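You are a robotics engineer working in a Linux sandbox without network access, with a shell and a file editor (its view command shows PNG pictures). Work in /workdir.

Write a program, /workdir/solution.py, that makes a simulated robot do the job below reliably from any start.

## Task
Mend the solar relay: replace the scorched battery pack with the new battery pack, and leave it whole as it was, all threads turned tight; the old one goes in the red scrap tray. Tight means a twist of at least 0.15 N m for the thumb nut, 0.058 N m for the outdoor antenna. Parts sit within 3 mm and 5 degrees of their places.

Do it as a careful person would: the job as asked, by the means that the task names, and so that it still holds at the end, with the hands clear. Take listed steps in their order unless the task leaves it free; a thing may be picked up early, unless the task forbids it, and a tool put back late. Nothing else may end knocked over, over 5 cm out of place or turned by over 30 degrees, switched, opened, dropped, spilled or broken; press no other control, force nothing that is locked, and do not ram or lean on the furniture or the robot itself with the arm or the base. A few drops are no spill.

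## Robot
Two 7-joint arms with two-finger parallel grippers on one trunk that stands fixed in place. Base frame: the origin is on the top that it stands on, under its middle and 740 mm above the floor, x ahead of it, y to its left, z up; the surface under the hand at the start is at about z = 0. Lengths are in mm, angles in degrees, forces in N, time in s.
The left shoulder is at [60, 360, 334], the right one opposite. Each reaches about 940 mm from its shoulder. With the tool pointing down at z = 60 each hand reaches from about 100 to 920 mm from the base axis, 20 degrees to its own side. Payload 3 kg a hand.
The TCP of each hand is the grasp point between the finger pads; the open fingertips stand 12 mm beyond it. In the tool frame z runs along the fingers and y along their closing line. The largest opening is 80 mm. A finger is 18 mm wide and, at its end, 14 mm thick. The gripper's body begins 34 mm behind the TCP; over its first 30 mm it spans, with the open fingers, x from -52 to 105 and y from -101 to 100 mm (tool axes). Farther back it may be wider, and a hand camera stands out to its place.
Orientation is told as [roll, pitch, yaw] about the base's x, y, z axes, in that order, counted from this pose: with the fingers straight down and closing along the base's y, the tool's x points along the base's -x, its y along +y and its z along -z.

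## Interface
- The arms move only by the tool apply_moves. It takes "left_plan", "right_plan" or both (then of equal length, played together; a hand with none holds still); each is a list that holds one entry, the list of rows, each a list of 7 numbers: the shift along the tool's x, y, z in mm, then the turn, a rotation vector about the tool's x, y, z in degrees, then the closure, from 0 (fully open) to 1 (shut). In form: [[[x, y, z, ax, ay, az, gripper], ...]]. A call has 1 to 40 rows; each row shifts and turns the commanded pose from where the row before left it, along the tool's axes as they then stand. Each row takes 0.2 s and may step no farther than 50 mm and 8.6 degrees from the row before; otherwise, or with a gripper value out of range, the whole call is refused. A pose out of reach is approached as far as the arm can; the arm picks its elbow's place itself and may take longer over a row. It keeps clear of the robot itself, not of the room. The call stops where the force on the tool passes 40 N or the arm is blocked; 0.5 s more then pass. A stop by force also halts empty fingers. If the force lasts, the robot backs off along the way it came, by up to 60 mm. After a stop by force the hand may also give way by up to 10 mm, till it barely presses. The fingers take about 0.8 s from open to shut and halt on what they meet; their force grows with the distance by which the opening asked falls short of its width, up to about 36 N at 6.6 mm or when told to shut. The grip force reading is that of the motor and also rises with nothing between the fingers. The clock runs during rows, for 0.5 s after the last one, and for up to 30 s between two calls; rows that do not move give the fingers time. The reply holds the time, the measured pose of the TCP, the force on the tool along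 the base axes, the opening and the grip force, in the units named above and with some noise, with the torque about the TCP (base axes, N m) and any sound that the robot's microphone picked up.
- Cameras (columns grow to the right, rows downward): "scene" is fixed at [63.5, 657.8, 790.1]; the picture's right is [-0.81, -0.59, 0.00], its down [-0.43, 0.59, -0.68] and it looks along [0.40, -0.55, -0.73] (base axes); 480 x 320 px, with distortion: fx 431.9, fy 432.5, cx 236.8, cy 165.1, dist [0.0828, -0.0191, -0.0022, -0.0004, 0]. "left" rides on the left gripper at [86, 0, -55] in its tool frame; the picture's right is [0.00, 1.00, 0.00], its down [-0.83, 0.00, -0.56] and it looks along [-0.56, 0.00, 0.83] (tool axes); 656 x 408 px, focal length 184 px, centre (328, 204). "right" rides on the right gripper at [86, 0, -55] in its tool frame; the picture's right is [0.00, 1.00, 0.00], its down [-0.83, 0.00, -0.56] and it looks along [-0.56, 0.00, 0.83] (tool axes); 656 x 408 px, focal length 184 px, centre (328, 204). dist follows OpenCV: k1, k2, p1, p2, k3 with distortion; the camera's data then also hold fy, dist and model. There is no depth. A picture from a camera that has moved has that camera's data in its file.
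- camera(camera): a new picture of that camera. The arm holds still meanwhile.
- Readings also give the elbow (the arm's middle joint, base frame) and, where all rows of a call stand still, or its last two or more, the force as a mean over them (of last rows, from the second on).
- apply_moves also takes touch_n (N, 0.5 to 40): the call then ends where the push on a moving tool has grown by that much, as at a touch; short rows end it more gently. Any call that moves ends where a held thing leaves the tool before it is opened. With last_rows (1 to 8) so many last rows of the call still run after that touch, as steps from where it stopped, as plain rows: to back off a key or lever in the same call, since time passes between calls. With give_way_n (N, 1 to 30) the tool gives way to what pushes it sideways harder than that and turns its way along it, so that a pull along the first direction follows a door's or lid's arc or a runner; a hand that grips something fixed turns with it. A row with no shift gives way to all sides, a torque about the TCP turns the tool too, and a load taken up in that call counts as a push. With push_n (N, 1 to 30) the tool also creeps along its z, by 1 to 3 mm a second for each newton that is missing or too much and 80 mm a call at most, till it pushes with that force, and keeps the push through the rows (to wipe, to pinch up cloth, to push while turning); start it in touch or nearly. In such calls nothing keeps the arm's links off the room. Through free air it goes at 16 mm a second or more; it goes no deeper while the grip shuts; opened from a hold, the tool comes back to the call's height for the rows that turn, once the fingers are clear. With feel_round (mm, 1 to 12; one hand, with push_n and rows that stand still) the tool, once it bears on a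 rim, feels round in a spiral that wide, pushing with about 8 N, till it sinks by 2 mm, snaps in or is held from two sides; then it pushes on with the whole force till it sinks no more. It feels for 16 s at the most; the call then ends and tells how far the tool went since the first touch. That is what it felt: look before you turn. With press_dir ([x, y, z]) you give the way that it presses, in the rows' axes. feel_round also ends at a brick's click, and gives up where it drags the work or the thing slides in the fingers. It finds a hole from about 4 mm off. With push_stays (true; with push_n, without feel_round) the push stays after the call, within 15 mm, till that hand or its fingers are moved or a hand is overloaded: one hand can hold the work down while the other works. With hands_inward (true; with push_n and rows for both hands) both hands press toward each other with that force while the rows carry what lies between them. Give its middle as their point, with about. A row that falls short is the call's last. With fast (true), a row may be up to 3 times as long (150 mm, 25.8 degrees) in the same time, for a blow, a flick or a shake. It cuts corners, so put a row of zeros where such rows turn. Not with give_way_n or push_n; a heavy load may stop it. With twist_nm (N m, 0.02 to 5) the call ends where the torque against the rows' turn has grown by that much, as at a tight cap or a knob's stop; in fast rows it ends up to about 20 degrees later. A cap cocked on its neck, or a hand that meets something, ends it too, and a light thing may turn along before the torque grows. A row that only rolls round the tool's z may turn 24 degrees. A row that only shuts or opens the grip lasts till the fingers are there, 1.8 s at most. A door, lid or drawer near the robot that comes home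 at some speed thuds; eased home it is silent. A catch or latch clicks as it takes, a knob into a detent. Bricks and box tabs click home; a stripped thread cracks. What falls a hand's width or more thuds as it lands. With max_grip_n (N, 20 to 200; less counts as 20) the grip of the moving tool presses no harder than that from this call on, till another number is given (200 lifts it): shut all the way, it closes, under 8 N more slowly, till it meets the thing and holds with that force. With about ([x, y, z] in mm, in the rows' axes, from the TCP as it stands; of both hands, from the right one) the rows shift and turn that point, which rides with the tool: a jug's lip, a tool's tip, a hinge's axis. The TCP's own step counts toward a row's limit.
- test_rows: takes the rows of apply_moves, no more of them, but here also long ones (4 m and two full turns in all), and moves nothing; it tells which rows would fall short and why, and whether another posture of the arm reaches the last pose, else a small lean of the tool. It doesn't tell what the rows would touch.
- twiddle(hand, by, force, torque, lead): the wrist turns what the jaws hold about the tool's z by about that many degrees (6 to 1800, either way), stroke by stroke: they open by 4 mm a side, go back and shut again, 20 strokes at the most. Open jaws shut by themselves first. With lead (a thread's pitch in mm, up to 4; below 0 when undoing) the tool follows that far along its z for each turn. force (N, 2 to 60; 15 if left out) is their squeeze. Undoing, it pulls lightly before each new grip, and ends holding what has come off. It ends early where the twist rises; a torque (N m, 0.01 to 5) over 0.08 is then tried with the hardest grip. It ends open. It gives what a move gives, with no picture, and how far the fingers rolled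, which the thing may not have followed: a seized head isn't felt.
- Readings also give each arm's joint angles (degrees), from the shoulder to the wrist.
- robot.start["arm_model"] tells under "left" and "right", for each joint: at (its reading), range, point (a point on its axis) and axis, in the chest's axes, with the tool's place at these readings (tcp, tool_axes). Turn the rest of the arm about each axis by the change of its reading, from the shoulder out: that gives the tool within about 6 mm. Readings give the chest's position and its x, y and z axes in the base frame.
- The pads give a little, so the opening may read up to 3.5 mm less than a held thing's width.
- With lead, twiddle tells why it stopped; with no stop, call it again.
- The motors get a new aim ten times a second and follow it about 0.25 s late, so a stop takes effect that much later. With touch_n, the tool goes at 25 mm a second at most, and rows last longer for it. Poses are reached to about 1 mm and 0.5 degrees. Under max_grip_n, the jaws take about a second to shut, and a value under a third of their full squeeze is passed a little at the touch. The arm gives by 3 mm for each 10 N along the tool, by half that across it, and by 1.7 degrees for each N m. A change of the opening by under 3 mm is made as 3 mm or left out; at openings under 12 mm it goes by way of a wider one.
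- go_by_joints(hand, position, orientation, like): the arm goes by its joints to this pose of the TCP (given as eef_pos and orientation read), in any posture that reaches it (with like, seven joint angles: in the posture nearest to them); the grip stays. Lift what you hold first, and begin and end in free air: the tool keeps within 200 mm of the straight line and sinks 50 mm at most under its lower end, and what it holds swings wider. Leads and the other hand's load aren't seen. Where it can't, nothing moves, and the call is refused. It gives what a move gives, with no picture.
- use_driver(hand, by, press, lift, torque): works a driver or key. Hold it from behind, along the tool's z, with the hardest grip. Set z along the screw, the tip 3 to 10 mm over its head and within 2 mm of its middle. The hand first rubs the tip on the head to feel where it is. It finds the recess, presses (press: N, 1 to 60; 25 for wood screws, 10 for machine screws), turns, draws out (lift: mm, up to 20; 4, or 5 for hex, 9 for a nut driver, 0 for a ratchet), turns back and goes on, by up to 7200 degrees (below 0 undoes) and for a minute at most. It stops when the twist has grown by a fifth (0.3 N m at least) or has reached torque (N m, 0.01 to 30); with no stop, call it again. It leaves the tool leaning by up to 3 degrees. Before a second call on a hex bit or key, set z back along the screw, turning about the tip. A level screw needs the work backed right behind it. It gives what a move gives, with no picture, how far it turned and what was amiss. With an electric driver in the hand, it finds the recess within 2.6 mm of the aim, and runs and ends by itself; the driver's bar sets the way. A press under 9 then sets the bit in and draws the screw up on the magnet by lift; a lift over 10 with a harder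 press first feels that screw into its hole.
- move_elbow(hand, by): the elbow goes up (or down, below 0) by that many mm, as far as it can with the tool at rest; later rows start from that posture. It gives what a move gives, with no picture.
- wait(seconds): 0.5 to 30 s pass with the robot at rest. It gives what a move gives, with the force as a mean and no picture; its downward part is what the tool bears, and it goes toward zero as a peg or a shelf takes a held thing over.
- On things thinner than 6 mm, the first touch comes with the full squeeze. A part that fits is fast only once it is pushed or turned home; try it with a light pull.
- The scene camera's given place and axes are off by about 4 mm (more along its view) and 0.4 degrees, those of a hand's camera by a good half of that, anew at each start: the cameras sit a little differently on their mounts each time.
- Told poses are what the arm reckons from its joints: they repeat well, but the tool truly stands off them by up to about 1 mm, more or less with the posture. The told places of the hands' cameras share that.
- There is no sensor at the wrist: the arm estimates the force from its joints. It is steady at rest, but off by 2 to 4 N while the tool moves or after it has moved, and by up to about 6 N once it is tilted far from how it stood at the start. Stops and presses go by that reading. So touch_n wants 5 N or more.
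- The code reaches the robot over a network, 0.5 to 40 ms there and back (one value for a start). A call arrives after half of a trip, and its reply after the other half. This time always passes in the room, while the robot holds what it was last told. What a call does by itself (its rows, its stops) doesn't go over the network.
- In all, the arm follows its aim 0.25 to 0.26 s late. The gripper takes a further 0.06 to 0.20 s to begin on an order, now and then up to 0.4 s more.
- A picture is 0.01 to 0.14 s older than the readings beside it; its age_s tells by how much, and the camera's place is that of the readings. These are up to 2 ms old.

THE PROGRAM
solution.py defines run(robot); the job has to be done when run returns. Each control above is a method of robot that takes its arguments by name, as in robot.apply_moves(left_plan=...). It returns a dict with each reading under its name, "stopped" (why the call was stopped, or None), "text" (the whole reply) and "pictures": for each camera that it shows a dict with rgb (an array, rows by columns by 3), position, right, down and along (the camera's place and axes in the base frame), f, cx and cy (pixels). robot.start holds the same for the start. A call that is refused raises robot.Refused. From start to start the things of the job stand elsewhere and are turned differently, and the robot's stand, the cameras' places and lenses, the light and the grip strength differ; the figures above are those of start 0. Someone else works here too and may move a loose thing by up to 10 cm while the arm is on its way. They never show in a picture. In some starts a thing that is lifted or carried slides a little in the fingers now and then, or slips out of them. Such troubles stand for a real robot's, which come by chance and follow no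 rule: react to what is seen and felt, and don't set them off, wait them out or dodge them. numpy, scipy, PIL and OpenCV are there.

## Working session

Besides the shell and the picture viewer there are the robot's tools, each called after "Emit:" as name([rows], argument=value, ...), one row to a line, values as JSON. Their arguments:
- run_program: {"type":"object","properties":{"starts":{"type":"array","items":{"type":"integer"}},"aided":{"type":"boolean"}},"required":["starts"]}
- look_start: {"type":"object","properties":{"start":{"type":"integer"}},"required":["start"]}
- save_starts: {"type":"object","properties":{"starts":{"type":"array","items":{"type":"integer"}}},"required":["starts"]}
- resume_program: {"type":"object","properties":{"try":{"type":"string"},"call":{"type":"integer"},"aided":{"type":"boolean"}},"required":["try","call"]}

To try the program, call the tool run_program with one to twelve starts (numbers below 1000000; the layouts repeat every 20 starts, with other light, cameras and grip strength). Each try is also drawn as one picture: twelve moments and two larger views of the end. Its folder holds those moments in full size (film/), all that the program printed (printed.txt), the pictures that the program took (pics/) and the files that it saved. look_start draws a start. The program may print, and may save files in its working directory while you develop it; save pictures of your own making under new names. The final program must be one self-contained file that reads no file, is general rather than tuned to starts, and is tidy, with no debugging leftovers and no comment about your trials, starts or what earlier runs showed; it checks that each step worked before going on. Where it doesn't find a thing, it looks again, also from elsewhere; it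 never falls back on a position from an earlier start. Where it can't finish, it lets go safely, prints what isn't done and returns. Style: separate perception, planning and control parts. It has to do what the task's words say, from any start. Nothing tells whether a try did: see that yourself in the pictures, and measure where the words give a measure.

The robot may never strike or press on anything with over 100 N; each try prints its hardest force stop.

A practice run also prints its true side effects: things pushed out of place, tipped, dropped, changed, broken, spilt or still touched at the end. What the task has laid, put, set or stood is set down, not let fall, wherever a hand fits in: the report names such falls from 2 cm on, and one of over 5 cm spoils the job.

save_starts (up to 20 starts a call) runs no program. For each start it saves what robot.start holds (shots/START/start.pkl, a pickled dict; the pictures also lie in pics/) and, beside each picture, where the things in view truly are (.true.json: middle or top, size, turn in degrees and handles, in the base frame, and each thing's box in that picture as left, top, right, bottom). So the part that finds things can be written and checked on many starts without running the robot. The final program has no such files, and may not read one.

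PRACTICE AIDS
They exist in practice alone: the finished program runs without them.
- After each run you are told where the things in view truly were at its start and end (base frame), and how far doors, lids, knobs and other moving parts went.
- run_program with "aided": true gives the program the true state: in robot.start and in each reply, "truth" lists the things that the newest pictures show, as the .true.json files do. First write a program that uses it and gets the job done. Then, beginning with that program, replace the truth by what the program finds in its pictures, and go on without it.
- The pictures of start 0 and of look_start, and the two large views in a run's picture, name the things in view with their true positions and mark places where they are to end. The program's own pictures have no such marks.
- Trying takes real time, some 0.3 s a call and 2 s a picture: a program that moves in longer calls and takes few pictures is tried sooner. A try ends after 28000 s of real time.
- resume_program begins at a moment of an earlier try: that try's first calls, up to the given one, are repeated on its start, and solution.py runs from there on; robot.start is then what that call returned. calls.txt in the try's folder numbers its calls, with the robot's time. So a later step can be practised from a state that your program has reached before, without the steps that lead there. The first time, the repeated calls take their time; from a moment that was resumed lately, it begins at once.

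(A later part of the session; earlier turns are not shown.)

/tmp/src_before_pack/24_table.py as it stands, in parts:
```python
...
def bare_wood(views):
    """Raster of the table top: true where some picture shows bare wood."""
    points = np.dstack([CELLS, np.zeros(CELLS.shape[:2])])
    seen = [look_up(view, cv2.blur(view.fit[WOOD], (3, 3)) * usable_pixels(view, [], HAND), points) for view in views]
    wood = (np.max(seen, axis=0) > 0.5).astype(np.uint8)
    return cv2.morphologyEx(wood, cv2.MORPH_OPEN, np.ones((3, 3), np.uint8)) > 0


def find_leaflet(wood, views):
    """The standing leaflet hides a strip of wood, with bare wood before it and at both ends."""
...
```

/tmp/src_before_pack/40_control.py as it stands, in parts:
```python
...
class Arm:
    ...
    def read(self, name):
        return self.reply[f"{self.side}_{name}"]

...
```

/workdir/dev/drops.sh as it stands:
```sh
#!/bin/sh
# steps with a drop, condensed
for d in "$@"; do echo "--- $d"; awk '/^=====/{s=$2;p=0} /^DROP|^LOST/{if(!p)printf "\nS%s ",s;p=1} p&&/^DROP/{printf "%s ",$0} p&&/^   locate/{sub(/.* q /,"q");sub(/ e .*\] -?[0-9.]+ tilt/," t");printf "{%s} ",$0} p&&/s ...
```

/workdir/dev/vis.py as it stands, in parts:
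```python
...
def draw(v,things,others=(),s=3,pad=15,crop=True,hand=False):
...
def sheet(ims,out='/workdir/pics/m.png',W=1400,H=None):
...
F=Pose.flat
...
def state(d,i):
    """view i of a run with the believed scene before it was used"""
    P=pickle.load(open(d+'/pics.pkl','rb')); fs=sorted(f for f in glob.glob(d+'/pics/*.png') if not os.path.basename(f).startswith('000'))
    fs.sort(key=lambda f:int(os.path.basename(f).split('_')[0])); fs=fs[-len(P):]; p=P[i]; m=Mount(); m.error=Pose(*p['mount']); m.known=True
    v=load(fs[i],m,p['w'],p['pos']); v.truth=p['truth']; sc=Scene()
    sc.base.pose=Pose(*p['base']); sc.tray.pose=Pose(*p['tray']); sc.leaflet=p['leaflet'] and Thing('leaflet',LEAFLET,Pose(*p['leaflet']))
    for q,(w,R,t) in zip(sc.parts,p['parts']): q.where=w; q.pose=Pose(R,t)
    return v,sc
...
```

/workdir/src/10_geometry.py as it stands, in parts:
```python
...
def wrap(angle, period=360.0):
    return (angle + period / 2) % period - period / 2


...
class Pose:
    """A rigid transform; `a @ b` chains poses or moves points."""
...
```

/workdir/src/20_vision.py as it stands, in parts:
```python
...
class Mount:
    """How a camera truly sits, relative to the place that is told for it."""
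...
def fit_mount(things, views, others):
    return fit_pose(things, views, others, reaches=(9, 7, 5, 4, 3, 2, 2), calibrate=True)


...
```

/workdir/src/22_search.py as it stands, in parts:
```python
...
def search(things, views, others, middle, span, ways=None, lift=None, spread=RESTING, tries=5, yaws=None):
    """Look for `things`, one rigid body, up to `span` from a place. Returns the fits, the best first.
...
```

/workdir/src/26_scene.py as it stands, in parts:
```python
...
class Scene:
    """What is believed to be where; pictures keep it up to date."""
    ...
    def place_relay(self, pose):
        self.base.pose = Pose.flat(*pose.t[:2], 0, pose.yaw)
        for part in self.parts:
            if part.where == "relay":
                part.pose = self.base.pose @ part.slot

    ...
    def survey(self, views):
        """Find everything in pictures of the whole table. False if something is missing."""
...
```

Emit:
run_program(starts=[420,421,422,423,424,425,426,427,428,429], aided=true)

```text
start 420: the program ran to its end; ended at 1148 s after 695 calls; force stops 0; side effects: none; picture: runs/054_start420/film.png
truly, at the start (base frame, mm): relay base middle [373.0, 83.0, 38.0], turned -167.0 degrees; solar cover middle [373.0, 83.0, 47.0], turned -167.0 degrees; new battery pack middle [346.0, 286.0, 10.0], turned -117.0 degrees; thumb nut middle [416.0, 93.0, 75.0], turned -167.0 degrees; thumb nut middle [330.0, 73.0, 75.0], turned -167.0 degrees; outdoor antenna middle [447.0, 74.0, 115.0], turned -167.0 degrees; red scrap tray top [397.0, -251.0, 4.0], turned -86.0 degrees; leaflet middle [614.0, 207.0, 133.0], turned -82.0 degrees; red scrap tray middle [397.0, -251.0, 12.0], turned -86.0 degrees
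truly, at the end (base frame, mm): relay base middle [375.0, 79.0, 38.0], turned -164.0 degrees; battery clamp middle [375.0, 80.0, 38.0], turned -164.0 degrees; short sleeve middle [417.0, 92.0, 41.0], turned 135.0 degrees; short sleeve middle [333.0, 68.0, 41.0], turned 120.0 degrees; radio board middle [375.0, 79.0, 54.0], turned -164.0 degrees; solar cover middle [376.0, 79.0, 47.0], turned -164.0 degrees; new battery pack middle [375.0, 79.0, 20.0], turned -164.0 degrees; thumb nut middle [418.0, 91.0, 75.0], turned -164.0 degrees; thumb nut middle [333.0, 68.0, 75.0], turned 113.0 degrees; outdoor antenna middle [450.0, 73.0, 115.0], turned -99.0 degrees; scorched battery pack middle [398.0, -251.0, 14.0], turned 94.0 degrees; brown postal box lid flap middle [303.0, -870.0, 2.0], turned to 0.0 degrees (shut 90.0, open 0.0)
truly, parts that move: brown postal box lid flap turns from 90 (shut) to 0 (open) degrees: 0 at the start, 0 to 0 on the way, 0 at the end
The relay is mended.

start 421: the program ran to its end; ended at 989 s after 607 calls; force stops 1, the hardest at 40 N; side effects: none; picture: runs/054_start421/film.png
truly, at the start (base frame, mm): relay base middle [227.0, 111.0, 38.0], turned -117.0 degrees; solar cover middle [227.0, 111.0, 47.0], turned -117.0 degrees; new battery pack middle [385.0, 22.0, 10.0], turned -90.0 degrees; thumb nut middle [247.0, 150.0, 75.0], turned -117.0 degrees; thumb nut middle [207.0, 71.0, 75.0], turned -117.0 degrees; outdoor antenna middle [282.0, 161.0, 115.0], turned -117.0 degrees; red scrap tray top [351.0, -181.0, 4.0], turned -125.0 degrees; leaflet middle [623.0, 146.0, 133.0], turned -81.0 degrees; red scrap tray middle [351.0, -181.0, 12.0], turned -125.0 degrees
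truly, at the end (base frame, mm): relay base middle [227.0, 113.0, 38.0], turned -114.0 degrees; solar cover middle [227.0, 114.0, 47.0], turned -113.0 degrees; new battery pack middle [227.0, 113.0, 20.0], turned -114.0 degrees; thumb nut middle [245.0, 153.0, 75.0], turned 118.0 degrees; thumb nut middle [210.0, 73.0, 75.0], turned -177.0 degrees; outdoor antenna middle [279.0, 167.0, 115.0], turned 103.0 degrees; scorched battery pack middle [352.0, -179.0, 14.0], turned -125.0 degrees; red scrap tray top [351.0, -181.0, 4.0], turned -125.0 degrees; brown postal box lid flap middle [303.0, -870.0, 2.0], turned to 0.0 degrees (shut 90.0, open 0.0)
truly, parts that move: brown postal box lid flap turns from 90 (shut) to 0 (open) degrees: 0 at the start, 0 to 0 on the way, 0 at the end
The relay is mended.

start 422: the program ran to its end; ended at 129 s after 76 calls; force stops 0; side effects: none; picture: runs/054_start422/film.png
truly, at the start (base frame, mm): relay base middle [278.0, 56.0, 38.0], turned -132.0 degrees; solar cover middle [278.0, 56.0, 47.0], turned -132.0 degrees; new battery pack middle [282.0, 228.0, 10.0], turned 177.0 degrees; thumb nut middle [308.0, 89.0, 75.0], turned -132.0 degrees; thumb nut middle [249.0, 24.0, 75.0], turned -132.0 degrees; outdoor antenna middle [345.0, 91.0, 115.0], turned -132.0 degrees; red scrap tray top [293.0, -167.0, 4.0], turned 145.0 degrees; leaflet middle [567.0, -147.0, 133.0], turned -77.0 degrees
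truly, at the end (base frame, mm): relay base middle [279.0, 57.0, 38.0], turned -132.0 degrees; solar cover middle [279.0, 57.0, 47.0], turned -132.0 degrees; new battery pack middle [282.0, 228.0, 10.0], turned 177.0 degrees; thumb nut middle [308.0, 89.0, 75.0], turned -132.0 degrees; thumb nut middle [249.0, 24.0, 75.0], turned -132.0 degrees; outdoor antenna middle [417.0, 91.0, 7.0], turned -45.0 degrees; red scrap tray top [293.0, -167.0, 4.0], turned 145.0 degrees
Not done: there is no way to grip the antenna; the antenna is not known to be fitted; the old pack is not in the tray; the new pack is not known to be fitted

start 423: the program ran to its end; ended at 983 s after 605 calls; force stops 0; side effects: none; picture: runs/054_start423/film.png
truly, at the start (base frame, mm): relay base middle [186.0, 128.0, 38.0], turned -72.0 degrees; solar cover middle [186.0, 128.0, 47.0], turned -72.0 degrees; new battery pack middle [329.0, 118.0, 10.0], turned -13.0 degrees; thumb nut middle [173.0, 170.0, 75.0], turned -72.0 degrees; thumb nut middle [199.0, 86.0, 75.0], turned -72.0 degrees; outdoor antenna middle [189.0, 202.0, 115.0], turned -72.0 degrees; red scrap tray top [320.0, -94.0, 4.0], turned -58.0 degrees; leaflet middle [576.0, 55.0, 133.0], turned -91.0 degrees; red scrap tray middle [320.0, -94.0, 12.0], turned -58.0 degrees
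truly, at the end (base frame, mm): relay base middle [185.0, 128.0, 38.0], turned -72.0 degrees; radio board middle [185.0, 129.0, 54.0], turned -72.0 degrees; solar cover middle [244.0, 227.0, 48.0], turned -39.0 degrees; new battery pack middle [185.0, 128.0, 20.0], turned -72.0 degrees; thumb nut middle [332.0, 35.0, 8.0], turned -180.0 degrees; scorched battery pack middle [319.0, -92.0, 14.0], turned -58.0 degrees; red scrap tray top [320.0, -94.0, 4.0], turned -58.0 degrees
Not done: the cover is not to be found; the antenna is not known to be fitted; the thumb nut is not known to be fitted; the thumb nut is not known to be fitted; the cover is not known to be fitted

start 424: the program ran to its end; ended at 1460 s after 945 calls; force stops 0; side effects: none; picture: runs/054_start424/film.png
truly, at the start (base frame, mm): relay base middle [176.0, 68.0, 38.0], turned -122.0 degrees; solar cover middle [176.0, 68.0, 47.0], turned -122.0 degrees; new battery pack middle [321.0, 172.0, 10.0], turned -113.0 degrees; thumb nut middle [200.0, 105.0, 75.0], turned -122.0 degrees; thumb nut middle [153.0, 31.0, 75.0], turned -122.0 degrees; outdoor antenna middle [235.0, 114.0, 115.0], turned -122.0 degrees; red scrap tray top [511.0, -96.0, 4.0], turned -84.0 degrees; leaflet middle [620.0, 232.0, 133.0], turned -90.0 degrees; red scrap tray middle [511.0, -96.0, 12.0], turned -84.0 degrees
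truly, at the end (base frame, mm): short sleeve middle [157.0, 29.0, 41.0], turned 96.0 degrees; solar cover middle [180.0, 65.0, 47.0], turned -121.0 degrees; new battery pack middle [179.0, 66.0, 20.0], turned -121.0 degrees; thumb nut middle [157.0, 28.0, 75.0], turned -165.0 degrees; outdoor antenna middle [238.0, 112.0, 115.0], turned 104.0 degrees; scorched battery pack middle [511.0, -95.0, 14.0], turned -84.0 degrees; brown postal box lid flap middle [303.0, -870.0, 2.0], turned to 0.0 degrees (shut 90.0, open 0.0)
truly, parts that move: brown postal box lid flap turns from 90 (shut) to 0 (open) degrees: 0 at the start, 0 to 0 on the way, 0 at the end
The relay is mended.

start 425: the program ran to its end; ended at 1638 s after 1029 calls; force stops 0; side effects: none; picture: runs/054_start425/film.png
truly, at the start (base frame, mm): relay base middle [333.0, 184.0, 38.0], turned -135.0 degrees; solar cover middle [333.0, 184.0, 47.0], turned -135.0 degrees; new battery pack middle [520.0, 317.0, 10.0], turned 76.0 degrees; thumb nut middle [364.0, 215.0, 75.0], turned -135.0 degrees; thumb nut middle [302.0, 153.0, 75.0], turned -135.0 degrees; outdoor antenna middle [401.0, 215.0, 115.0], turned -135.0 degrees; leaflet middle [629.0, -72.0, 133.0], turned -96.0 degrees; red scrap tray middle [332.0, -108.0, 12.0], turned -65.0 degrees
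truly, at the end (base frame, mm): relay base middle [336.0, 183.0, 38.0], turned -133.0 degrees; short sleeve middle [366.0, 215.0, 41.0], turned 175.0 degrees; short sleeve middle [307.0, 151.0, 41.0], turned -163.0 degrees; radio board middle [337.0, 184.0, 54.0], turned -133.0 degrees; solar cover middle [336.0, 184.0, 47.0], turned -133.0 degrees; new battery pack middle [336.0, 183.0, 20.0], turned -133.0 degrees; thumb nut middle [366.0, 215.0, 75.0], turned -180.0 degrees; thumb nut middle [307.0, 151.0, 75.0], turned 149.0 degrees; outdoor antenna middle [403.0, 217.0, 115.0], turned 57.0 degrees; scorched battery pack middle [331.0, -106.0, 14.0], turned -65.0 degrees; red scrap tray top [332.0, -108.0, 4.0], turned -65.0 degrees
The relay is mended.

start 426: the program ran to its end; ended at 241 s after 241 calls; force stops 0; side effects: none; picture: runs/054_start426/film.png
truly, at the start (base frame, mm): relay base middle [336.0, 65.0, 38.0], turned -119.0 degrees; solar cover middle [336.0, 65.0, 47.0], turned -119.0 degrees; new battery pack middle [445.0, 211.0, 10.0], turned -9.0 degrees; thumb nut middle [357.0, 103.0, 75.0], turned -119.0 degrees; thumb nut middle [314.0, 26.0, 75.0], turned -119.0 degrees; outdoor antenna middle [392.0, 113.0, 115.0], turned -119.0 degrees; red scrap tray top [367.0, -178.0, 4.0], turned -38.0 degrees; leaflet middle [598.0, -187.0, 133.0], turned -86.0 degrees; red scrap tray middle [367.0, -178.0, 12.0], turned -38.0 degrees
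truly, at the end (base frame, mm): relay base middle [336.0, 65.0, 38.0], turned -119.0 degrees; solar cover middle [336.0, 65.0, 47.0], turned -119.0 degrees; new battery pack middle [445.0, 211.0, 10.0], turned -9.0 degrees; thumb nut middle [314.0, 26.0, 75.0], turned -119.0 degrees; red scrap tray top [367.0, -178.0, 4.0], turned -38.0 degrees
Not done: the antenna could not be brought to the table (the antenna was not gripped); the old pack is not in the tray; the new pack is not known to be fitted

start 427: the program ran to its end; ended at 617 s after 382 calls; force stops 0; side effects: none; picture: runs/054_start427/film.png
truly, at the start (base frame, mm): relay base middle [262.0, -135.0, 38.0], turned -112.0 degrees; solar cover middle [262.0, -135.0, 47.0], turned -112.0 degrees; new battery pack middle [338.0, 163.0, 10.0], turned 31.0 degrees; thumb nut middle [279.0, -94.0, 75.0], turned -112.0 degrees; thumb nut middle [246.0, -176.0, 75.0], turned -112.0 degrees; outdoor antenna middle [312.0, -80.0, 115.0], turned -112.0 degrees; red scrap tray top [227.0, -377.0, 4.0], turned -103.0 degrees; leaflet middle [559.0, -13.0, 133.0], turned -90.0 degrees; red scrap tray middle [227.0, -377.0, 12.0], turned -103.0 degrees
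truly, at the end (base frame, mm): relay base middle [262.0, -133.0, 38.0], turned -112.0 degrees; battery clamp middle [168.0, -123.0, 8.0], turned -77.0 degrees; short sleeve middle [252.0, 4.0, 7.0], turned -60.0 degrees; short sleeve middle [396.0, -28.0, 7.0], turned -15.0 degrees; radio board middle [220.0, 68.0, 6.0], turned -120.0 degrees; solar cover middle [444.0, 357.0, 37.0], turned -120.0 degrees; new battery pack middle [262.0, -133.0, 20.0], turned -112.0 degrees; thumb nut middle [316.0, 20.0, 8.0], turned 160.0 degrees; thumb nut middle [348.0, -269.0, 8.0], turned 15.0 degrees; outdoor antenna middle [381.0, -187.0, 48.0], turned 72.0 degrees; scorched battery pack middle [235.0, -352.0, 14.0], turned -133.0 degrees; red scrap tray top [227.0, -377.0, 4.0], turned -103.0 degrees
Not done: there is no way to grip the clamp; the antenna is not known to be fitted; the thumb nut is not known to be fitted; the thumb nut is not known to be fitted; the cover is not known to be fitted; the board is not known to be fitted; the sleeve is not known to be fitted; the sleeve is not known to be fitted; the clamp is not known to be fitted

start 428: the program ran to its end; ended at 413 s after 244 calls; force stops 0; side effects: none; picture: runs/054_start428/film.png
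truly, at the start (base frame, mm): relay base middle [386.0, 166.0, 38.0], turned -85.0 degrees; solar cover middle [386.0, 166.0, 47.0], turned -85.0 degrees; new battery pack middle [303.0, 365.0, 10.0], turned 140.0 degrees; thumb nut middle [382.0, 210.0, 75.0], turned -85.0 degrees; thumb nut middle [389.0, 122.0, 75.0], turned -85.0 degrees; outdoor antenna middle [406.0, 238.0, 115.0], turned -85.0 degrees; red scrap tray top [362.0, -110.0, 4.0], turned -106.0 degrees; leaflet middle [597.0, 183.0, 133.0], turned -80.0 degrees; red scrap tray middle [362.0, -110.0, 12.0], turned -106.0 degrees
truly, at the end (base frame, mm): relay base middle [386.0, 166.0, 38.0], turned -85.0 degrees; solar cover middle [157.0, 148.0, 37.0], turned -81.0 degrees; new battery pack middle [303.0, 365.0, 10.0], turned 140.0 degrees; thumb nut middle [427.0, 4.0, 8.0], turned 161.0 degrees; thumb nut middle [268.0, 68.0, 8.0], turned 105.0 degrees; outdoor antenna middle [252.0, 164.0, 48.0], turned 113.0 degrees
Not done: there is no way to grip the board; the antenna is not known to be fitted; the thumb nut is not known to be fitted; the thumb nut is not known to be fitted; the cover is not known to be fitted; the board is not known to be fitted; the old pack is not in the tray; the new pack is not known to be fitted

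start 429: the program ran to its end; ended at 1185 s after 754 calls; force stops 0; side effects: none; picture: runs/054_start429/film.png
truly, at the start (base frame, mm): relay base middle [209.0, -123.0, 38.0], turned -123.0 degrees; solar cover middle [209.0, -123.0, 47.0], turned -123.0 degrees; new battery pack middle [197.0, 105.0, 10.0], turned 70.0 degrees; thumb nut middle [233.0, -86.0, 75.0], turned -123.0 degrees; thumb nut middle [185.0, -160.0, 75.0], turned -123.0 degrees; outdoor antenna middle [269.0, -78.0, 115.0], turned -123.0 degrees; red scrap tray top [378.0, -341.0, 4.0], turned -84.0 degrees; leaflet middle [588.0, 48.0, 133.0], turned -90.0 degrees; red scrap tray middle [378.0, -341.0, 12.0], turned -84.0 degrees
truly, at the end (base frame, mm): relay base middle [209.0, -124.0, 38.0], turned -125.0 degrees; solar cover middle [209.0, -125.0, 47.0], turned -125.0 degrees; thumb nut middle [234.0, -88.0, 75.0], turned 139.0 degrees; thumb nut middle [184.0, -160.0, 75.0], turned 139.0 degrees; outdoor antenna middle [270.0, -81.0, 115.0], turned -153.0 degrees; scorched battery pack middle [376.0, -324.0, 14.0], turned -84.0 degrees; red scrap tray top [378.0, -341.0, 4.0], turned -84.0 degrees
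The relay is mended.
```

```bash
cd /workdir; W=330 dev/drops.sh runs/054_*
```

```text
--- runs/054_start420
S4 DROP cover from [373.8, 83.4, 136.7] LOST {q0.93 t 0} studs {q0.87 t 0} studs pick(c0) put(table t0) table 
S5 DROP board from [412.0, 228.0, 40.3] LOST {q0.86 t 0} table {q0.85 t 0} table pick(c0) put(table t0) table 
S9 DROP old pack from [398.1, 24.5, 132.4] LOST {q0.59 t 180} astray {q0.49 t 180} astray pick(c261.0) put(table t102) astray pick(c251.0) put(table t6) table pick(c0) put(tray t0) tray 
--- runs/054_start421
S3 DROP thumb nut from [255.0, 165.9, 103.5] LOST {q0.91 t 0.7 ERR [0.6, 0.1, -0.0] - tilt 0} astray {q0.96 t 0.4 ERR [0.7, -0.0, -0.2] - tilt 0} astray pick(c0) put(table t0) table 
S9 DROP old pack from [226.9, 111.7, 112.4] LOST {q0.75 t 0} studs {q0.69 t 0} studs pick(c0) put(tray t0) tray 
--- runs/054_start422
S1 DROP antenna from [353.0, 71.1, 160.0] LOST {q0.85 t 91.8 ERR [0.3, -0.1, -1.6] - tilt 92} astray {q0.71 t 92.3 ERR [0.0, 0.0, -1.1] - tilt 92} astray 
!! S1 TROUBLE there is no way to grip the antenna
--- runs/054_start423
S5 DROP board from [192.2, -13.5, 73.8] LOST {q0.71 t 8} astray {q0.69 t 8} astray pick(c0) put(table t0) table 
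S11 DROP clamp from [309.5, 28.9, 55.2] LOST {q0.72 t 0} table {q0.66 t 0} table pick(c233.0) put(table t0) table pick(c0) put(relay t0) 
S15 DROP cover from [252.5, 237.7, 180.0] LOST {q0.06 t 90} {q0.21 t 90} astray {q0.07 t 90} {q0.22 t 90} astray {q0.04 t 90} {q0.12 t 90} {q0.05 t 90} {q0.07 t 90} {q0.06 t 90} {q0.28 t 90} astray {q0.04 t 90} {q0.06 t 90} {q0.08 t 90} {q0.07 t 90} {q0.21 t 90} 
!! S15 TROUBLE the cover is not to be found
--- runs/054_start424
S2 DROP thumb nut from [188.5, 43.7, 112.5] LOST {q0.89 t 0.4 ERR [-0.3, -0.9, -0.1] - tilt 0} astray {q0.94 t 0.0 ERR [-0.2, -0.8, 0.0] - tilt 0} astray pick(c0) put(table t0) table 
S5 DROP board from [292.1, 67.0, 63.0] LOST {q0.87 t 0} table {q0.9 t 0} table pick(c251.0) put(table t0) table 
S6 DROP sleeve from [213.6, 28.5, 101.6] LOST {q0.7 t 88.5 ERR [-0.3, -0.3, 0.5] - tilt 90} astray {q0.66 t 88.8 ERR [0.1, 0.1, 0.2] - tilt 90} astray pick(c283.0) put(table t90) astray pick(c291.0) put(table t18) RETRY put(table t18) RETRY put(table t18) RETRY put(table t18) RETRY put(table t18) RETRY put(table t18) RETRY put(t
S7 DROP sleeve from [252.6, 77.7, 101.0] LOST {q0.79 t 0.0 ERR [-0.2, -0.3, 0.0] - tilt 0} table {q0.88 t 1.1 ERR [-0.2, -0.1, 0.2] - tilt 0} table pick(c0) put(table t0) table 
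S10 DROP new pack from [199.8, 87.8, 112.4] LOST {q0.52 t 76} astray {q0.6 t 76} astray pick(c262) put(table t0) table pick(c0) put(relay t0) 
S16 DROP thumb nut from [235.8, -34.3, 89.0] LOST {q0.82 t 1.4 ERR [-0.6, -0.3, 0.2] - tilt 0} table {q0.89 t 0.0 ERR [-0.5, -0.3, 0.0] - tilt 0} table pick(c279.0) put(table t0) table pick(c0) put(relay t0) 
--- runs/054_start425
S8 DROP clamp from [365.0, 143.1, 106.3] LOST {q0.66 t 105} astray {q0.61 t 105} astray == pick(c0) put(table t0) table pick(c251.0) blocked {q0.68 t 105} astray {q0.63 t 105} astray RETRY pick(c263.0) blocked {q0.71 t 105} astray {q0.63 t 105} astray RETRY pick(c251.0) blocked {q0.72 t 105} astray {q0.63 t 105} astray RETRY pic
S10 DROP new pack from [444.2, 99.6, 48.4] LOST {q0.78 t 0} table {q0.73 t 0} table pick(c0) put(relay t0) 
S16 DROP thumb nut from [296.1, 135.1, 110.0] LOST {q0.84 t 1.0 ERR [0.3, -0.1, -0.3] - tilt 0} astray {q0.96 t 0.6 ERR [0.4, -0.1, -0.1] - tilt 0} astray pick(c0) put(table t0) table pick(c0) put(relay t0) 
--- runs/054_start426
!! S1 TROUBLE the antenna could not be brought to the table (the antenna was not gripped)
--- runs/054_start427
S5 DROP board from [236.5, 11.6, 55.0] LOST {q0.83 t 0} table {q0.84 t 0} table pick(c0) put(table t0) table 
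S9 DROP old pack from [261.7, -134.9, 89.1] LOST {q0.52 t 8} astray {q0.57 t 8} astray pick(c0) put(tray t14) RETRY put(tray t24) tray 
S11 DROP clamp from [205.1, -135.0, 106.3] LOST {q0.58 t 180} astray {q0.59 t 180} astray 
!! S11 TROUBLE there is no way to grip the clamp
--- runs/054_start428
S2 DROP thumb nut from [268.0, 68.0, 75.0] LOST {q0.79 t 0.0 ERR [-0.0, -0.1, 0.0] - tilt 0} table {q0.85 t 0.4 ERR [0.0, -0.2, 0.1] - tilt 0} table pick(c0) put(table t0) table 
S5 DROP board from [347.1, 110.3, 104.3] LOST {q0.87 t 180} astray {q0.86 t 180} astray 
!! S5 TROUBLE there is no way to grip the board
--- runs/054_start429
S1 DROP antenna from [298.8, -156.8, 125.0] LOST {q0.83 t 92.0 ERR [0.6, -0.5, -1.0] - tilt 92} astray {q0.7 t 92.0 ERR [0.4, -0.4, -0.6] - tilt 92} astray pick(c319.0) put(table t0) table 
S11 DROP clamp from [208.7, -120.7, 105.3] LOST {q0.77 t 0} studs {q0.78 t 0} studs pick(c0) put(relay t0) 
S14 DROP board from [219.6, -147.5, 104.3] LOST {q0.75 t 14} astray {q0.72 t 14} astray pick(c251.0) put(table t0) table pick(c0) put(relay t0) 
S18 DROP antenna from [295.2, -95.2, 160.0] LOST {q0.85 t 0.0 ERR [0.4, -0.3, -0.0] - tilt 0} table {q0.83 t 0.0 ERR [0.3, -0.0, -0.0] - tilt 0} table pick(c51.2) put(relay t0) 
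```

```bash
cd /workdir; sed -n '1,75p' runs/054_start426/log.txt | grep -v gap | cut -c1-200
```

```text
#1 ap l 1.4 549.2 331.4 360.1 | 0.0 0.0 0.0 F 0.9 0.1 -0.3 T -0.02 w 79.9 J 2 3
#2 ap r 2.3 495.1 -145.0 360.2 | 0.0 0.0 0.0 F 0.1 0.1 0.2 T -0.03 w 79.9 J 6 25
#3 ap l 5.2 280.5 670.0 380.2 | 0.2 0.1 50.1 F 1.5 0.4 1.5 T 0.0 w 79.9 J -22 7
#4 ap r 7.3 400.3 -120.4 339.9 | 0.1 -0.1 -55.1 F 0.1 0.0 -0.4 T 0.08 w 79.9 J 17 84
#5 pic 0
#6 ap r 9.5 399.7 0.8 340.0 | -0.2 0.1 -0.2 F 0.2 0.0 0.3 T -0.02 w 79.9 J 19 44
#7 pic 1
#8 ap r 12.3 399.8 150.3 340.3 | 0.1 0.0 80.2 F -0.6 0.2 -0.6 T -0.03 w 79.9 J 26 -20
#9 pic 2
#10 ap r 15.9 329.9 -0.5 340.1 | -0.2 0.2 -170.1 F -1.5 1.7 -0.3 T 0.15 w 79.9 J 19 -142
#11 pic 3
survey [0.56, 0.18, 0.23, 0.13, 0.01] [0.2, 1.2, -3.1, 0.0, -0.1, 0.1]
survey tray [0.57, 0.56, 0.56, 0.55, 0.18]
survey new pack [0.79, 0.4, 0.35, 0.12, 0.02]
#12 test 
#13 ap r 28.5 336.1 64.3 299.5 | 0.1 -0.1 -123.3 F -0.4 0.5 0.2 T -0.08 w 79.9 J 18 -181
#14 pic 4
#15 test 
#16 ap r 31.7 336.0 64.1 205.0 | 0.1 -0.1 147.1 F 0.3 0.9 0.4 T -0.03 w 79.9 J 18 -89
#17 pic 5
#18 test 
#19 ap r 35.0 335.9 64.2 300.4 | -0.1 -0.3 57.0 F -0.6 -0.1 0.4 T 0.02 w 79.9 J 17 -1
#20 pic 6
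#21 test 
#22 ap r 38.2 336.1 64.0 205.0 | -0.2 0.0 -33.2 F 0.3 -0.5 -1.0 T 0.04 w 79.9 J 16 91
#23 pic 7
calibrate 0.56 [-0.5, 1.1, -3.5, 0.1, 0.0, 0.0]
===== 1 antenna table call 23 t 38
  plan pick relay True [279.3, 15.9, 138.0, 106.0, -0.0, 0.0] 0 9.6
#24 test 
#25 ap r 40.2 278.9 15.7 193.2 | 0.1 0.0 -37.2 F -0.5 0.3 -1.1 T -0.13 w 22.0 J 18 95
#26 pic 8
   follow cover q 0.58 e 0.75 n 100 moved [-0.3, 0.3, 0.0] -0.0 tilt 0.0 ERR [-0.3, -0.1, 0.5] -180.0 tilt 0
#27 ap r 41.3 279.2 16.0 182.8 | 0.0 0.0 -37.2 F -1.0 -0.4 0.3 T 0.0 w 22.0 J 18 95
#28 ap r 43.6 279.1 16.8 137.9 | 0.0 0.0 -37.2 F -1.1 0.7 0.4 T 0.04 w 22.0 J 18 98 touch=7
#29 pic 9
   follow cover q 0.55 e 0.72 n 100 moved [0.0, -0.1, -0.0] 0.0 tilt 0.0 ERR [-0.3, -0.2, 0.5] -180.0 tilt 0
#30 ap r 44.7 279.1 16.8 138.0 | 0.0 0.0 -37.2 F -1.15 0.77 0.41 T 0.04 w 0.0 J 18 98
   pick missed 0.0
#31 ap r 46.0 279.1 16.8 138.0 | 0.0 0.0 -37.2 F -1.16 0.77 0.42 T 0.04 w 22.0 J 18 98
#32 ap r 47.3 278.8 16.2 183.1 | 0.0 0.0 -37.2 F -1.1 1.2 0.3 T -0.16 w 22.0 J 18 95
RETRY the antenna was not gripped
  plan pick relay True [279.0, 16.2, 138.0, 106.0, -0.0, 0.0] 0 9.6
#33 test 
#34 ap r 48.6 278.7 15.8 193.4 | 0.0 0.0 -37.2 F -0.8 0.5 0.2 T -0.19 w 22.0 J 18 95
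#35 pic 10
   follow cover q 0.56 e 0.74 n 100 moved [0.1, -0.2, 0.0] -0.0 tilt 0.0 ERR [-0.2, -0.4, 0.5] -180.0 tilt 0
#36 ap r 49.6 279.0 16.4 183.1 | 0.0 0.0 -37.2 F -1.2 0.4 1.1 T -0.01 w 22.0 J 18 95
#37 ap r 52.0 278.9 16.2 138.0 | 0.0 0.0 -37.2 F 0.3 -0.2 1.2 T -0.22 w 22.0 J 18 98 touch=7
#38 pic 11
   follow cover q 0.53 e 0.7 n 100 moved [-0.1, 0.0, -0.0] 0.0 tilt 0.0 ERR [-0.3, -0.4, 0.5] -180.0 tilt 0
#39 ap r 53.0 279.0 16.2 137.9 | 0.0 0.0 -37.2 F 0.28 -0.15 1.13 T -0.22 w 0.0 J 18 98
   pick missed 0.0
#40 ap r 53.9 279.0 16.2 137.9 | 0.0 0.0 -37.2 F 0.29 -0.13 1.12 T -0.22 w 22.0 J 18 98
#41 ap r 55.2 278.8 15.9 182.9 | 0.0 0.0 -37.2 F -0.4 1.0 -0.5 T 0.03 w 22.0 J 19 95
RETRY the antenna was not gripped
  plan pick relay True [279.0, 16.0, 138.0, 106.0, -0.0, 0.0] 0 9.6
#42 test 
```

```bash
cd /workdir; cat > /tmp/a.py <<'E'
exec(open('/workdir/dev/vis.py').read())
d='runs/054_start426'
vs=[state(d,i)[0] for i in range(4)]
m=Mount()
for v in vs: v.mount=m
sc=Scene(); sc.wood=bare_wood(vs); sc.leaflet=find_leaflet(sc.wood,vs)
relay=sc.relay()
_climb=climb
def climb(probe,place,yaw,*a):
    s,p=_climb(probe,place,yaw,*a); print('climb',place,yaw,'->',round(s,2),p.t,p.yaw); return s,p
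for f in search(relay,vs,[sc.leaflet],np.array([400,50]),520):
    m.error=Pose(); g=fit_mount(f.things,vs,[sc.leaflet]); print(f.pose.t,round(f.pose.yaw),round(f.quality,2),round(g.quality,2))
m.error=Pose()
sc.place_relay(F(336,65,0,-119)); g=fit_mount(sc.relay(),vs,[sc.leaflet]); print(g.quality,g.edges,g.area)
sheet([draw(v,g.things,[sc.leaflet],s=3,pad=40) for v in vs],H=420)
E
python3 /tmp/a.py
```

```text
climb [322.5  69.7   0. ] 80.0 -> 0.49 [333.3  62.5   0. ] 68.00000000000001
climb [344.1  91.2   0. ] 240.0 -> 0.37 [351.3  94.8   0. ] -117.00000000000003
climb [300.9  15.7   0. ] 50.0 -> 0.44 [304.5  19.3   0. ] 53.0
climb [290.1   4.9   0. ] 220.0 -> 0.3 [286.5   1.3   0. ] -140.00000000000003
climb [236.2 533.8   0. ] 90.0 -> 0.27 [236.2 533.8   0. ] 89.99999999999999
[336.5  64.4  10. ] 61 0.51 0.56
[310.   16.3  10. ] 61 0.17 0.18
[351.9  92.   10. ] -119 0.17 0.23
[292.7 -11.8  10. ] -121 0.11 0.13
[236.6 526.   10. ] 88 0.0 0.01
0.8304089169596884 0.9115504682622269 0.9109851246555486
```

View /workdir/pics/m.png

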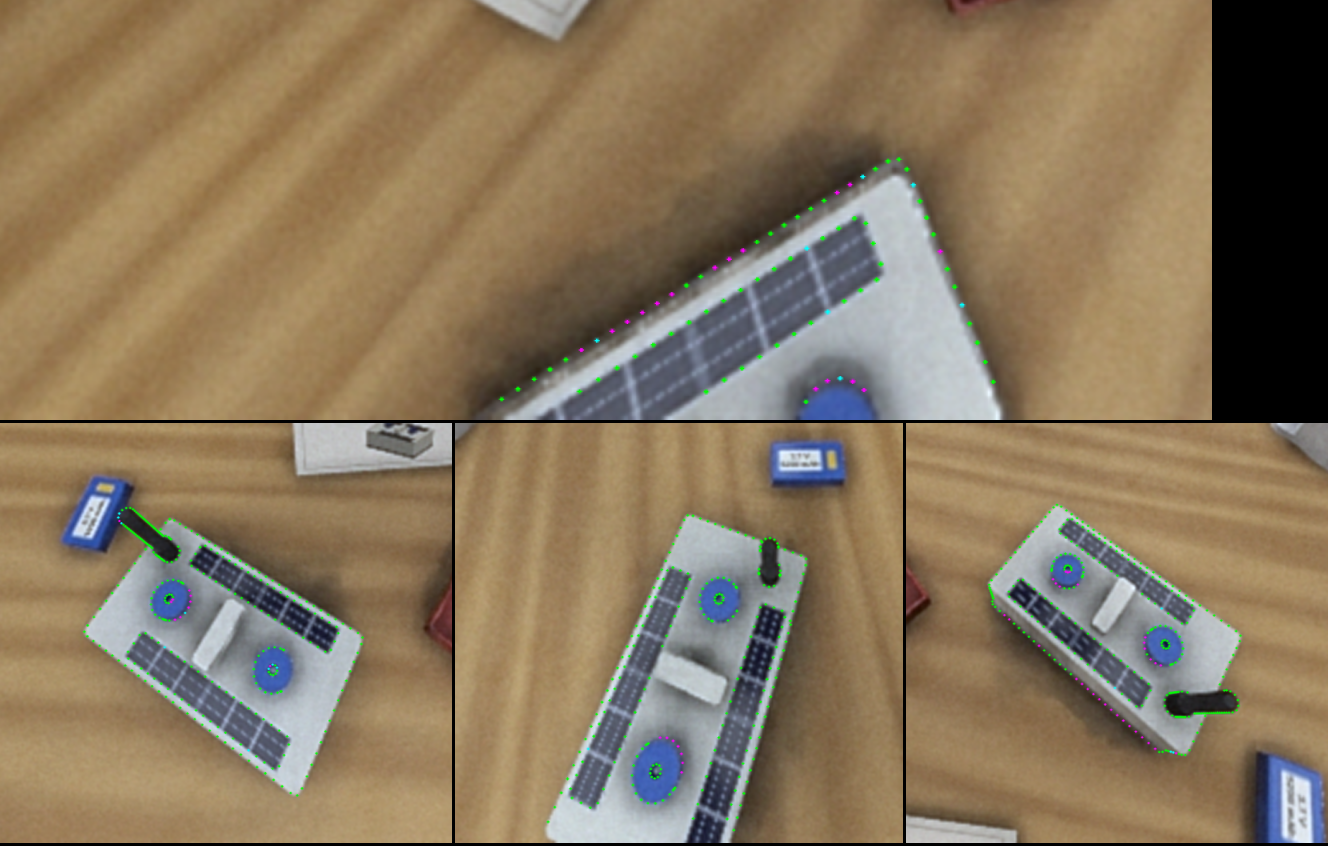

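```bash
cd /workdir; cat > dev/survey.py <<'E'
import sys
exec(open('/workdir/dev/vis.py').read())
def log(*a):
    if a[0]=='survey': OUT.append(a[1] if isinstance(a[1],list) else a[2])
ds=[d for d in sorted(glob.glob('runs/0[45]*')) if os.path.exists(d+'/step1.pkl') and os.path.exists(d+'/pics.pkl')]
part,n=int(sys.argv[1]),int(sys.argv[2])
if len(sys.argv)>3: ds=[d for d in ds if any(k in d for k in sys.argv[3:])]
_qs=quick_scores
def quick_scores(probe,places,*a):
    if len(places)>25 and (not LEN or LEN[-1][0] is not places): LEN.append((places,))
    return _qs(probe,places,*a)
for d in ds[part::n]:
    try: vs=[state(d,i)[0] for i in range(4)]; ref=state(d,8)[1]
    except Exception as e: print(d,'skip'); continue
    m=Mount()
    for v in vs: v.mount=m
    sc=Scene(); OUT=[]; LEN=[]; t=time.time()
    ok=sc.survey(vs)
    rank=[]
    for (pl,),th in zip(LEN,(ref.base,ref.tray,ref.new_pack)):
        k=np.linalg.norm(pl[:,:2]-th.pose.t[:2],axis=1); rank.append((int(k.argmin()),len(pl),round(k.min())))
    print(d[5:],ok,f'{time.time()-t:.0f}s',[o[:3] for o in OUT],rank,'yaw',round(wrap(sc.base.pose.yaw-ref.base.pose.yaw)),round(wrap(sc.new_pack.pose.yaw-ref.new_pack.pose.yaw)),flush=True)
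E
python3 dev/survey.py 0 2 053_ 054_ > /tmp/o1 & python3 dev/survey.py 1 2 053_ 054_ > /tmp/o2; wait; sort /tmp/o1 /tmp/o2
```

```text
053_start3100 True 8s [[0.88, 0.56, 0.2], [0.79, 0.78, 0.76], [0.75, 0.36, 0.22]] [(1046, 1250, 5), (35, 313, 3), (442, 843, 1)] yaw 0 0
053_start3101 True 8s [[0.88, 0.53, 0.23], [0.57, 0.56, 0.11], [0.82, 0.43, 0.3]] [(959, 1250, 2), (56, 308, 3), (550, 705, 3)] yaw 0 0
053_start3102 True 8s [[0.81, 0.57, 0.2], [0.6, 0.59, 0.18], [0.69, 0.4, 0.27]] [(748, 1250, 2), (60, 313, 5), (510, 867, 1)] yaw 0 0
053_start3103 True 7s [[0.8, 0.49, 0.11], [0.66, 0.66, 0.19], [0.56, 0.4, 0.27]] [(775, 1250, 6), (22, 310, 2), (296, 377, 1)] yaw 0 0
053_start3104 True 7s [[0.73, 0.52], [0.51, 0.5, 0.46], [0.58, 0.3, 0.22]] [(1088, 1250, 5), (40, 315, 3), (567, 622, 2)] yaw 0 0
053_start3105 True 9s [[0.89, 0.53], [0.7, 0.69, 0.69], [0.67, 0.67, 0.51]] [(448, 1250, 4), (38, 310, 4), (899, 1090, 2)] yaw 0 0
053_start3106 True 9s [[0.87, 0.18, 0.6], [0.6, 0.6, 0.59], [0.84, 0.43, 0.37]] [(230, 1250, 14), (1, 313, 2), (780, 1060, 2)] yaw 0 0
053_start3107 True 7s [[0.85, 0.52], [0.73, 0.72, 0.72], [0.67, 0.35, 0.24]] [(62, 1250, 5), (24, 319, 2), (377, 607, 2)] yaw 0 0
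053_start3108 True 8s [[0.85, 0.58, 0.13], [0.66, 0.38, 0.22], [0.73, 0.37, 0.31]] [(859, 1250, 2), (36, 308, 5), (543, 797, 2)] yaw 0 0
053_start3109 True 8s [[0.85, 0.47, 0.05], [0.77, 0.76, 0.76], [0.73, 0.39, 0.26]] [(1117, 1250, 16), (2, 322, 5), (736, 915, 1)] yaw 0 0
053_start3110 True 8s [[0.89, 0.62, 0.16], [0.51, 0.51, 0.16], [0.72, 0.37, 0.27]] [(24, 1250, 3), (42, 311, 1), (946, 987, 2)] yaw 0 0
053_start3111 True 7s [[0.86, 0.59, 0.05], [0.69, 0.68, 0.68], [0.7, 0.38, 0.34]] [(722, 1250, 6), (48, 316, 2), (462, 853, 2)] yaw 0 0
054_start420 True 9s [[0.85, 0.54, 0.2], [0.66, 0.66, 0.62], [0.67, 0.31, 0.21]] [(1062, 1250, 4), (18, 311, 1), (381, 776, 1)] yaw 0 0
054_start421 True 7s [[0.87, 0.54, 0.23], [0.61, 0.6, 0.12], [0.74, 0.38, 0.27]] [(1082, 1250, 2), (41, 308, 2), (727, 744, 1)] yaw 0 0
054_start422 True 8s [[0.84, 0.58, 0.06], [0.66, 0.66, 0.23], [0.74, 0.42, 0.3]] [(844, 1250, 8), (20, 316, 5), (523, 885, 1)] yaw 0 0
054_start423 True 8s [[0.84, 0.52, 0.15], [0.67, 0.67, 0.22], [0.71, 0.48, 0.35]] [(1093, 1250, 6), (19, 311, 3), (326, 478, 0)] yaw 0 0
054_start424 True 8s [[0.89, 0.89, 0.59], [0.72, 0.71, 0.69], [0.68, 0.34, 0.24]] [(1043, 1250, 17), (56, 319, 1), (612, 882, 2)] yaw 0 0
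054_start425 True 8s [[0.86, 0.5], [0.71, 0.71, 0.7], [0.63, 0.63, 0.5]] [(637, 1250, 4), (41, 308, 4), (856, 1046, 1)] yaw 0 0
054_start426 True 10s [[0.56, 0.18, 0.23], [0.57, 0.56, 0.56], [0.79, 0.4, 0.35]] [(134, 1250, 14), (25, 318, 2), (679, 901, 2)] yaw 0 0
054_start427 True 8s [[0.86, 0.52, 0.17], [0.74, 0.72, 0.71], [0.67, 0.36, 0.24]] [(23, 1250, 4), (38, 314, 4), (492, 539, 2)] yaw 0 0
054_start428 True 8s [[0.86, 0.59, 0.14], [0.69, 0.26, 0.2], [0.76, 0.76, 0.38]] [(888, 1250, 2), (48, 308, 4), (661, 923, 0)] yaw 0 0
054_start429 True 9s [[0.88, 0.49, 0.1], [0.74, 0.71, 0.7], [0.74, 0.39, 0.26]] [(1202, 1250, 5), (35, 332, 5), (519, 995, 2)] yaw 0 0
```

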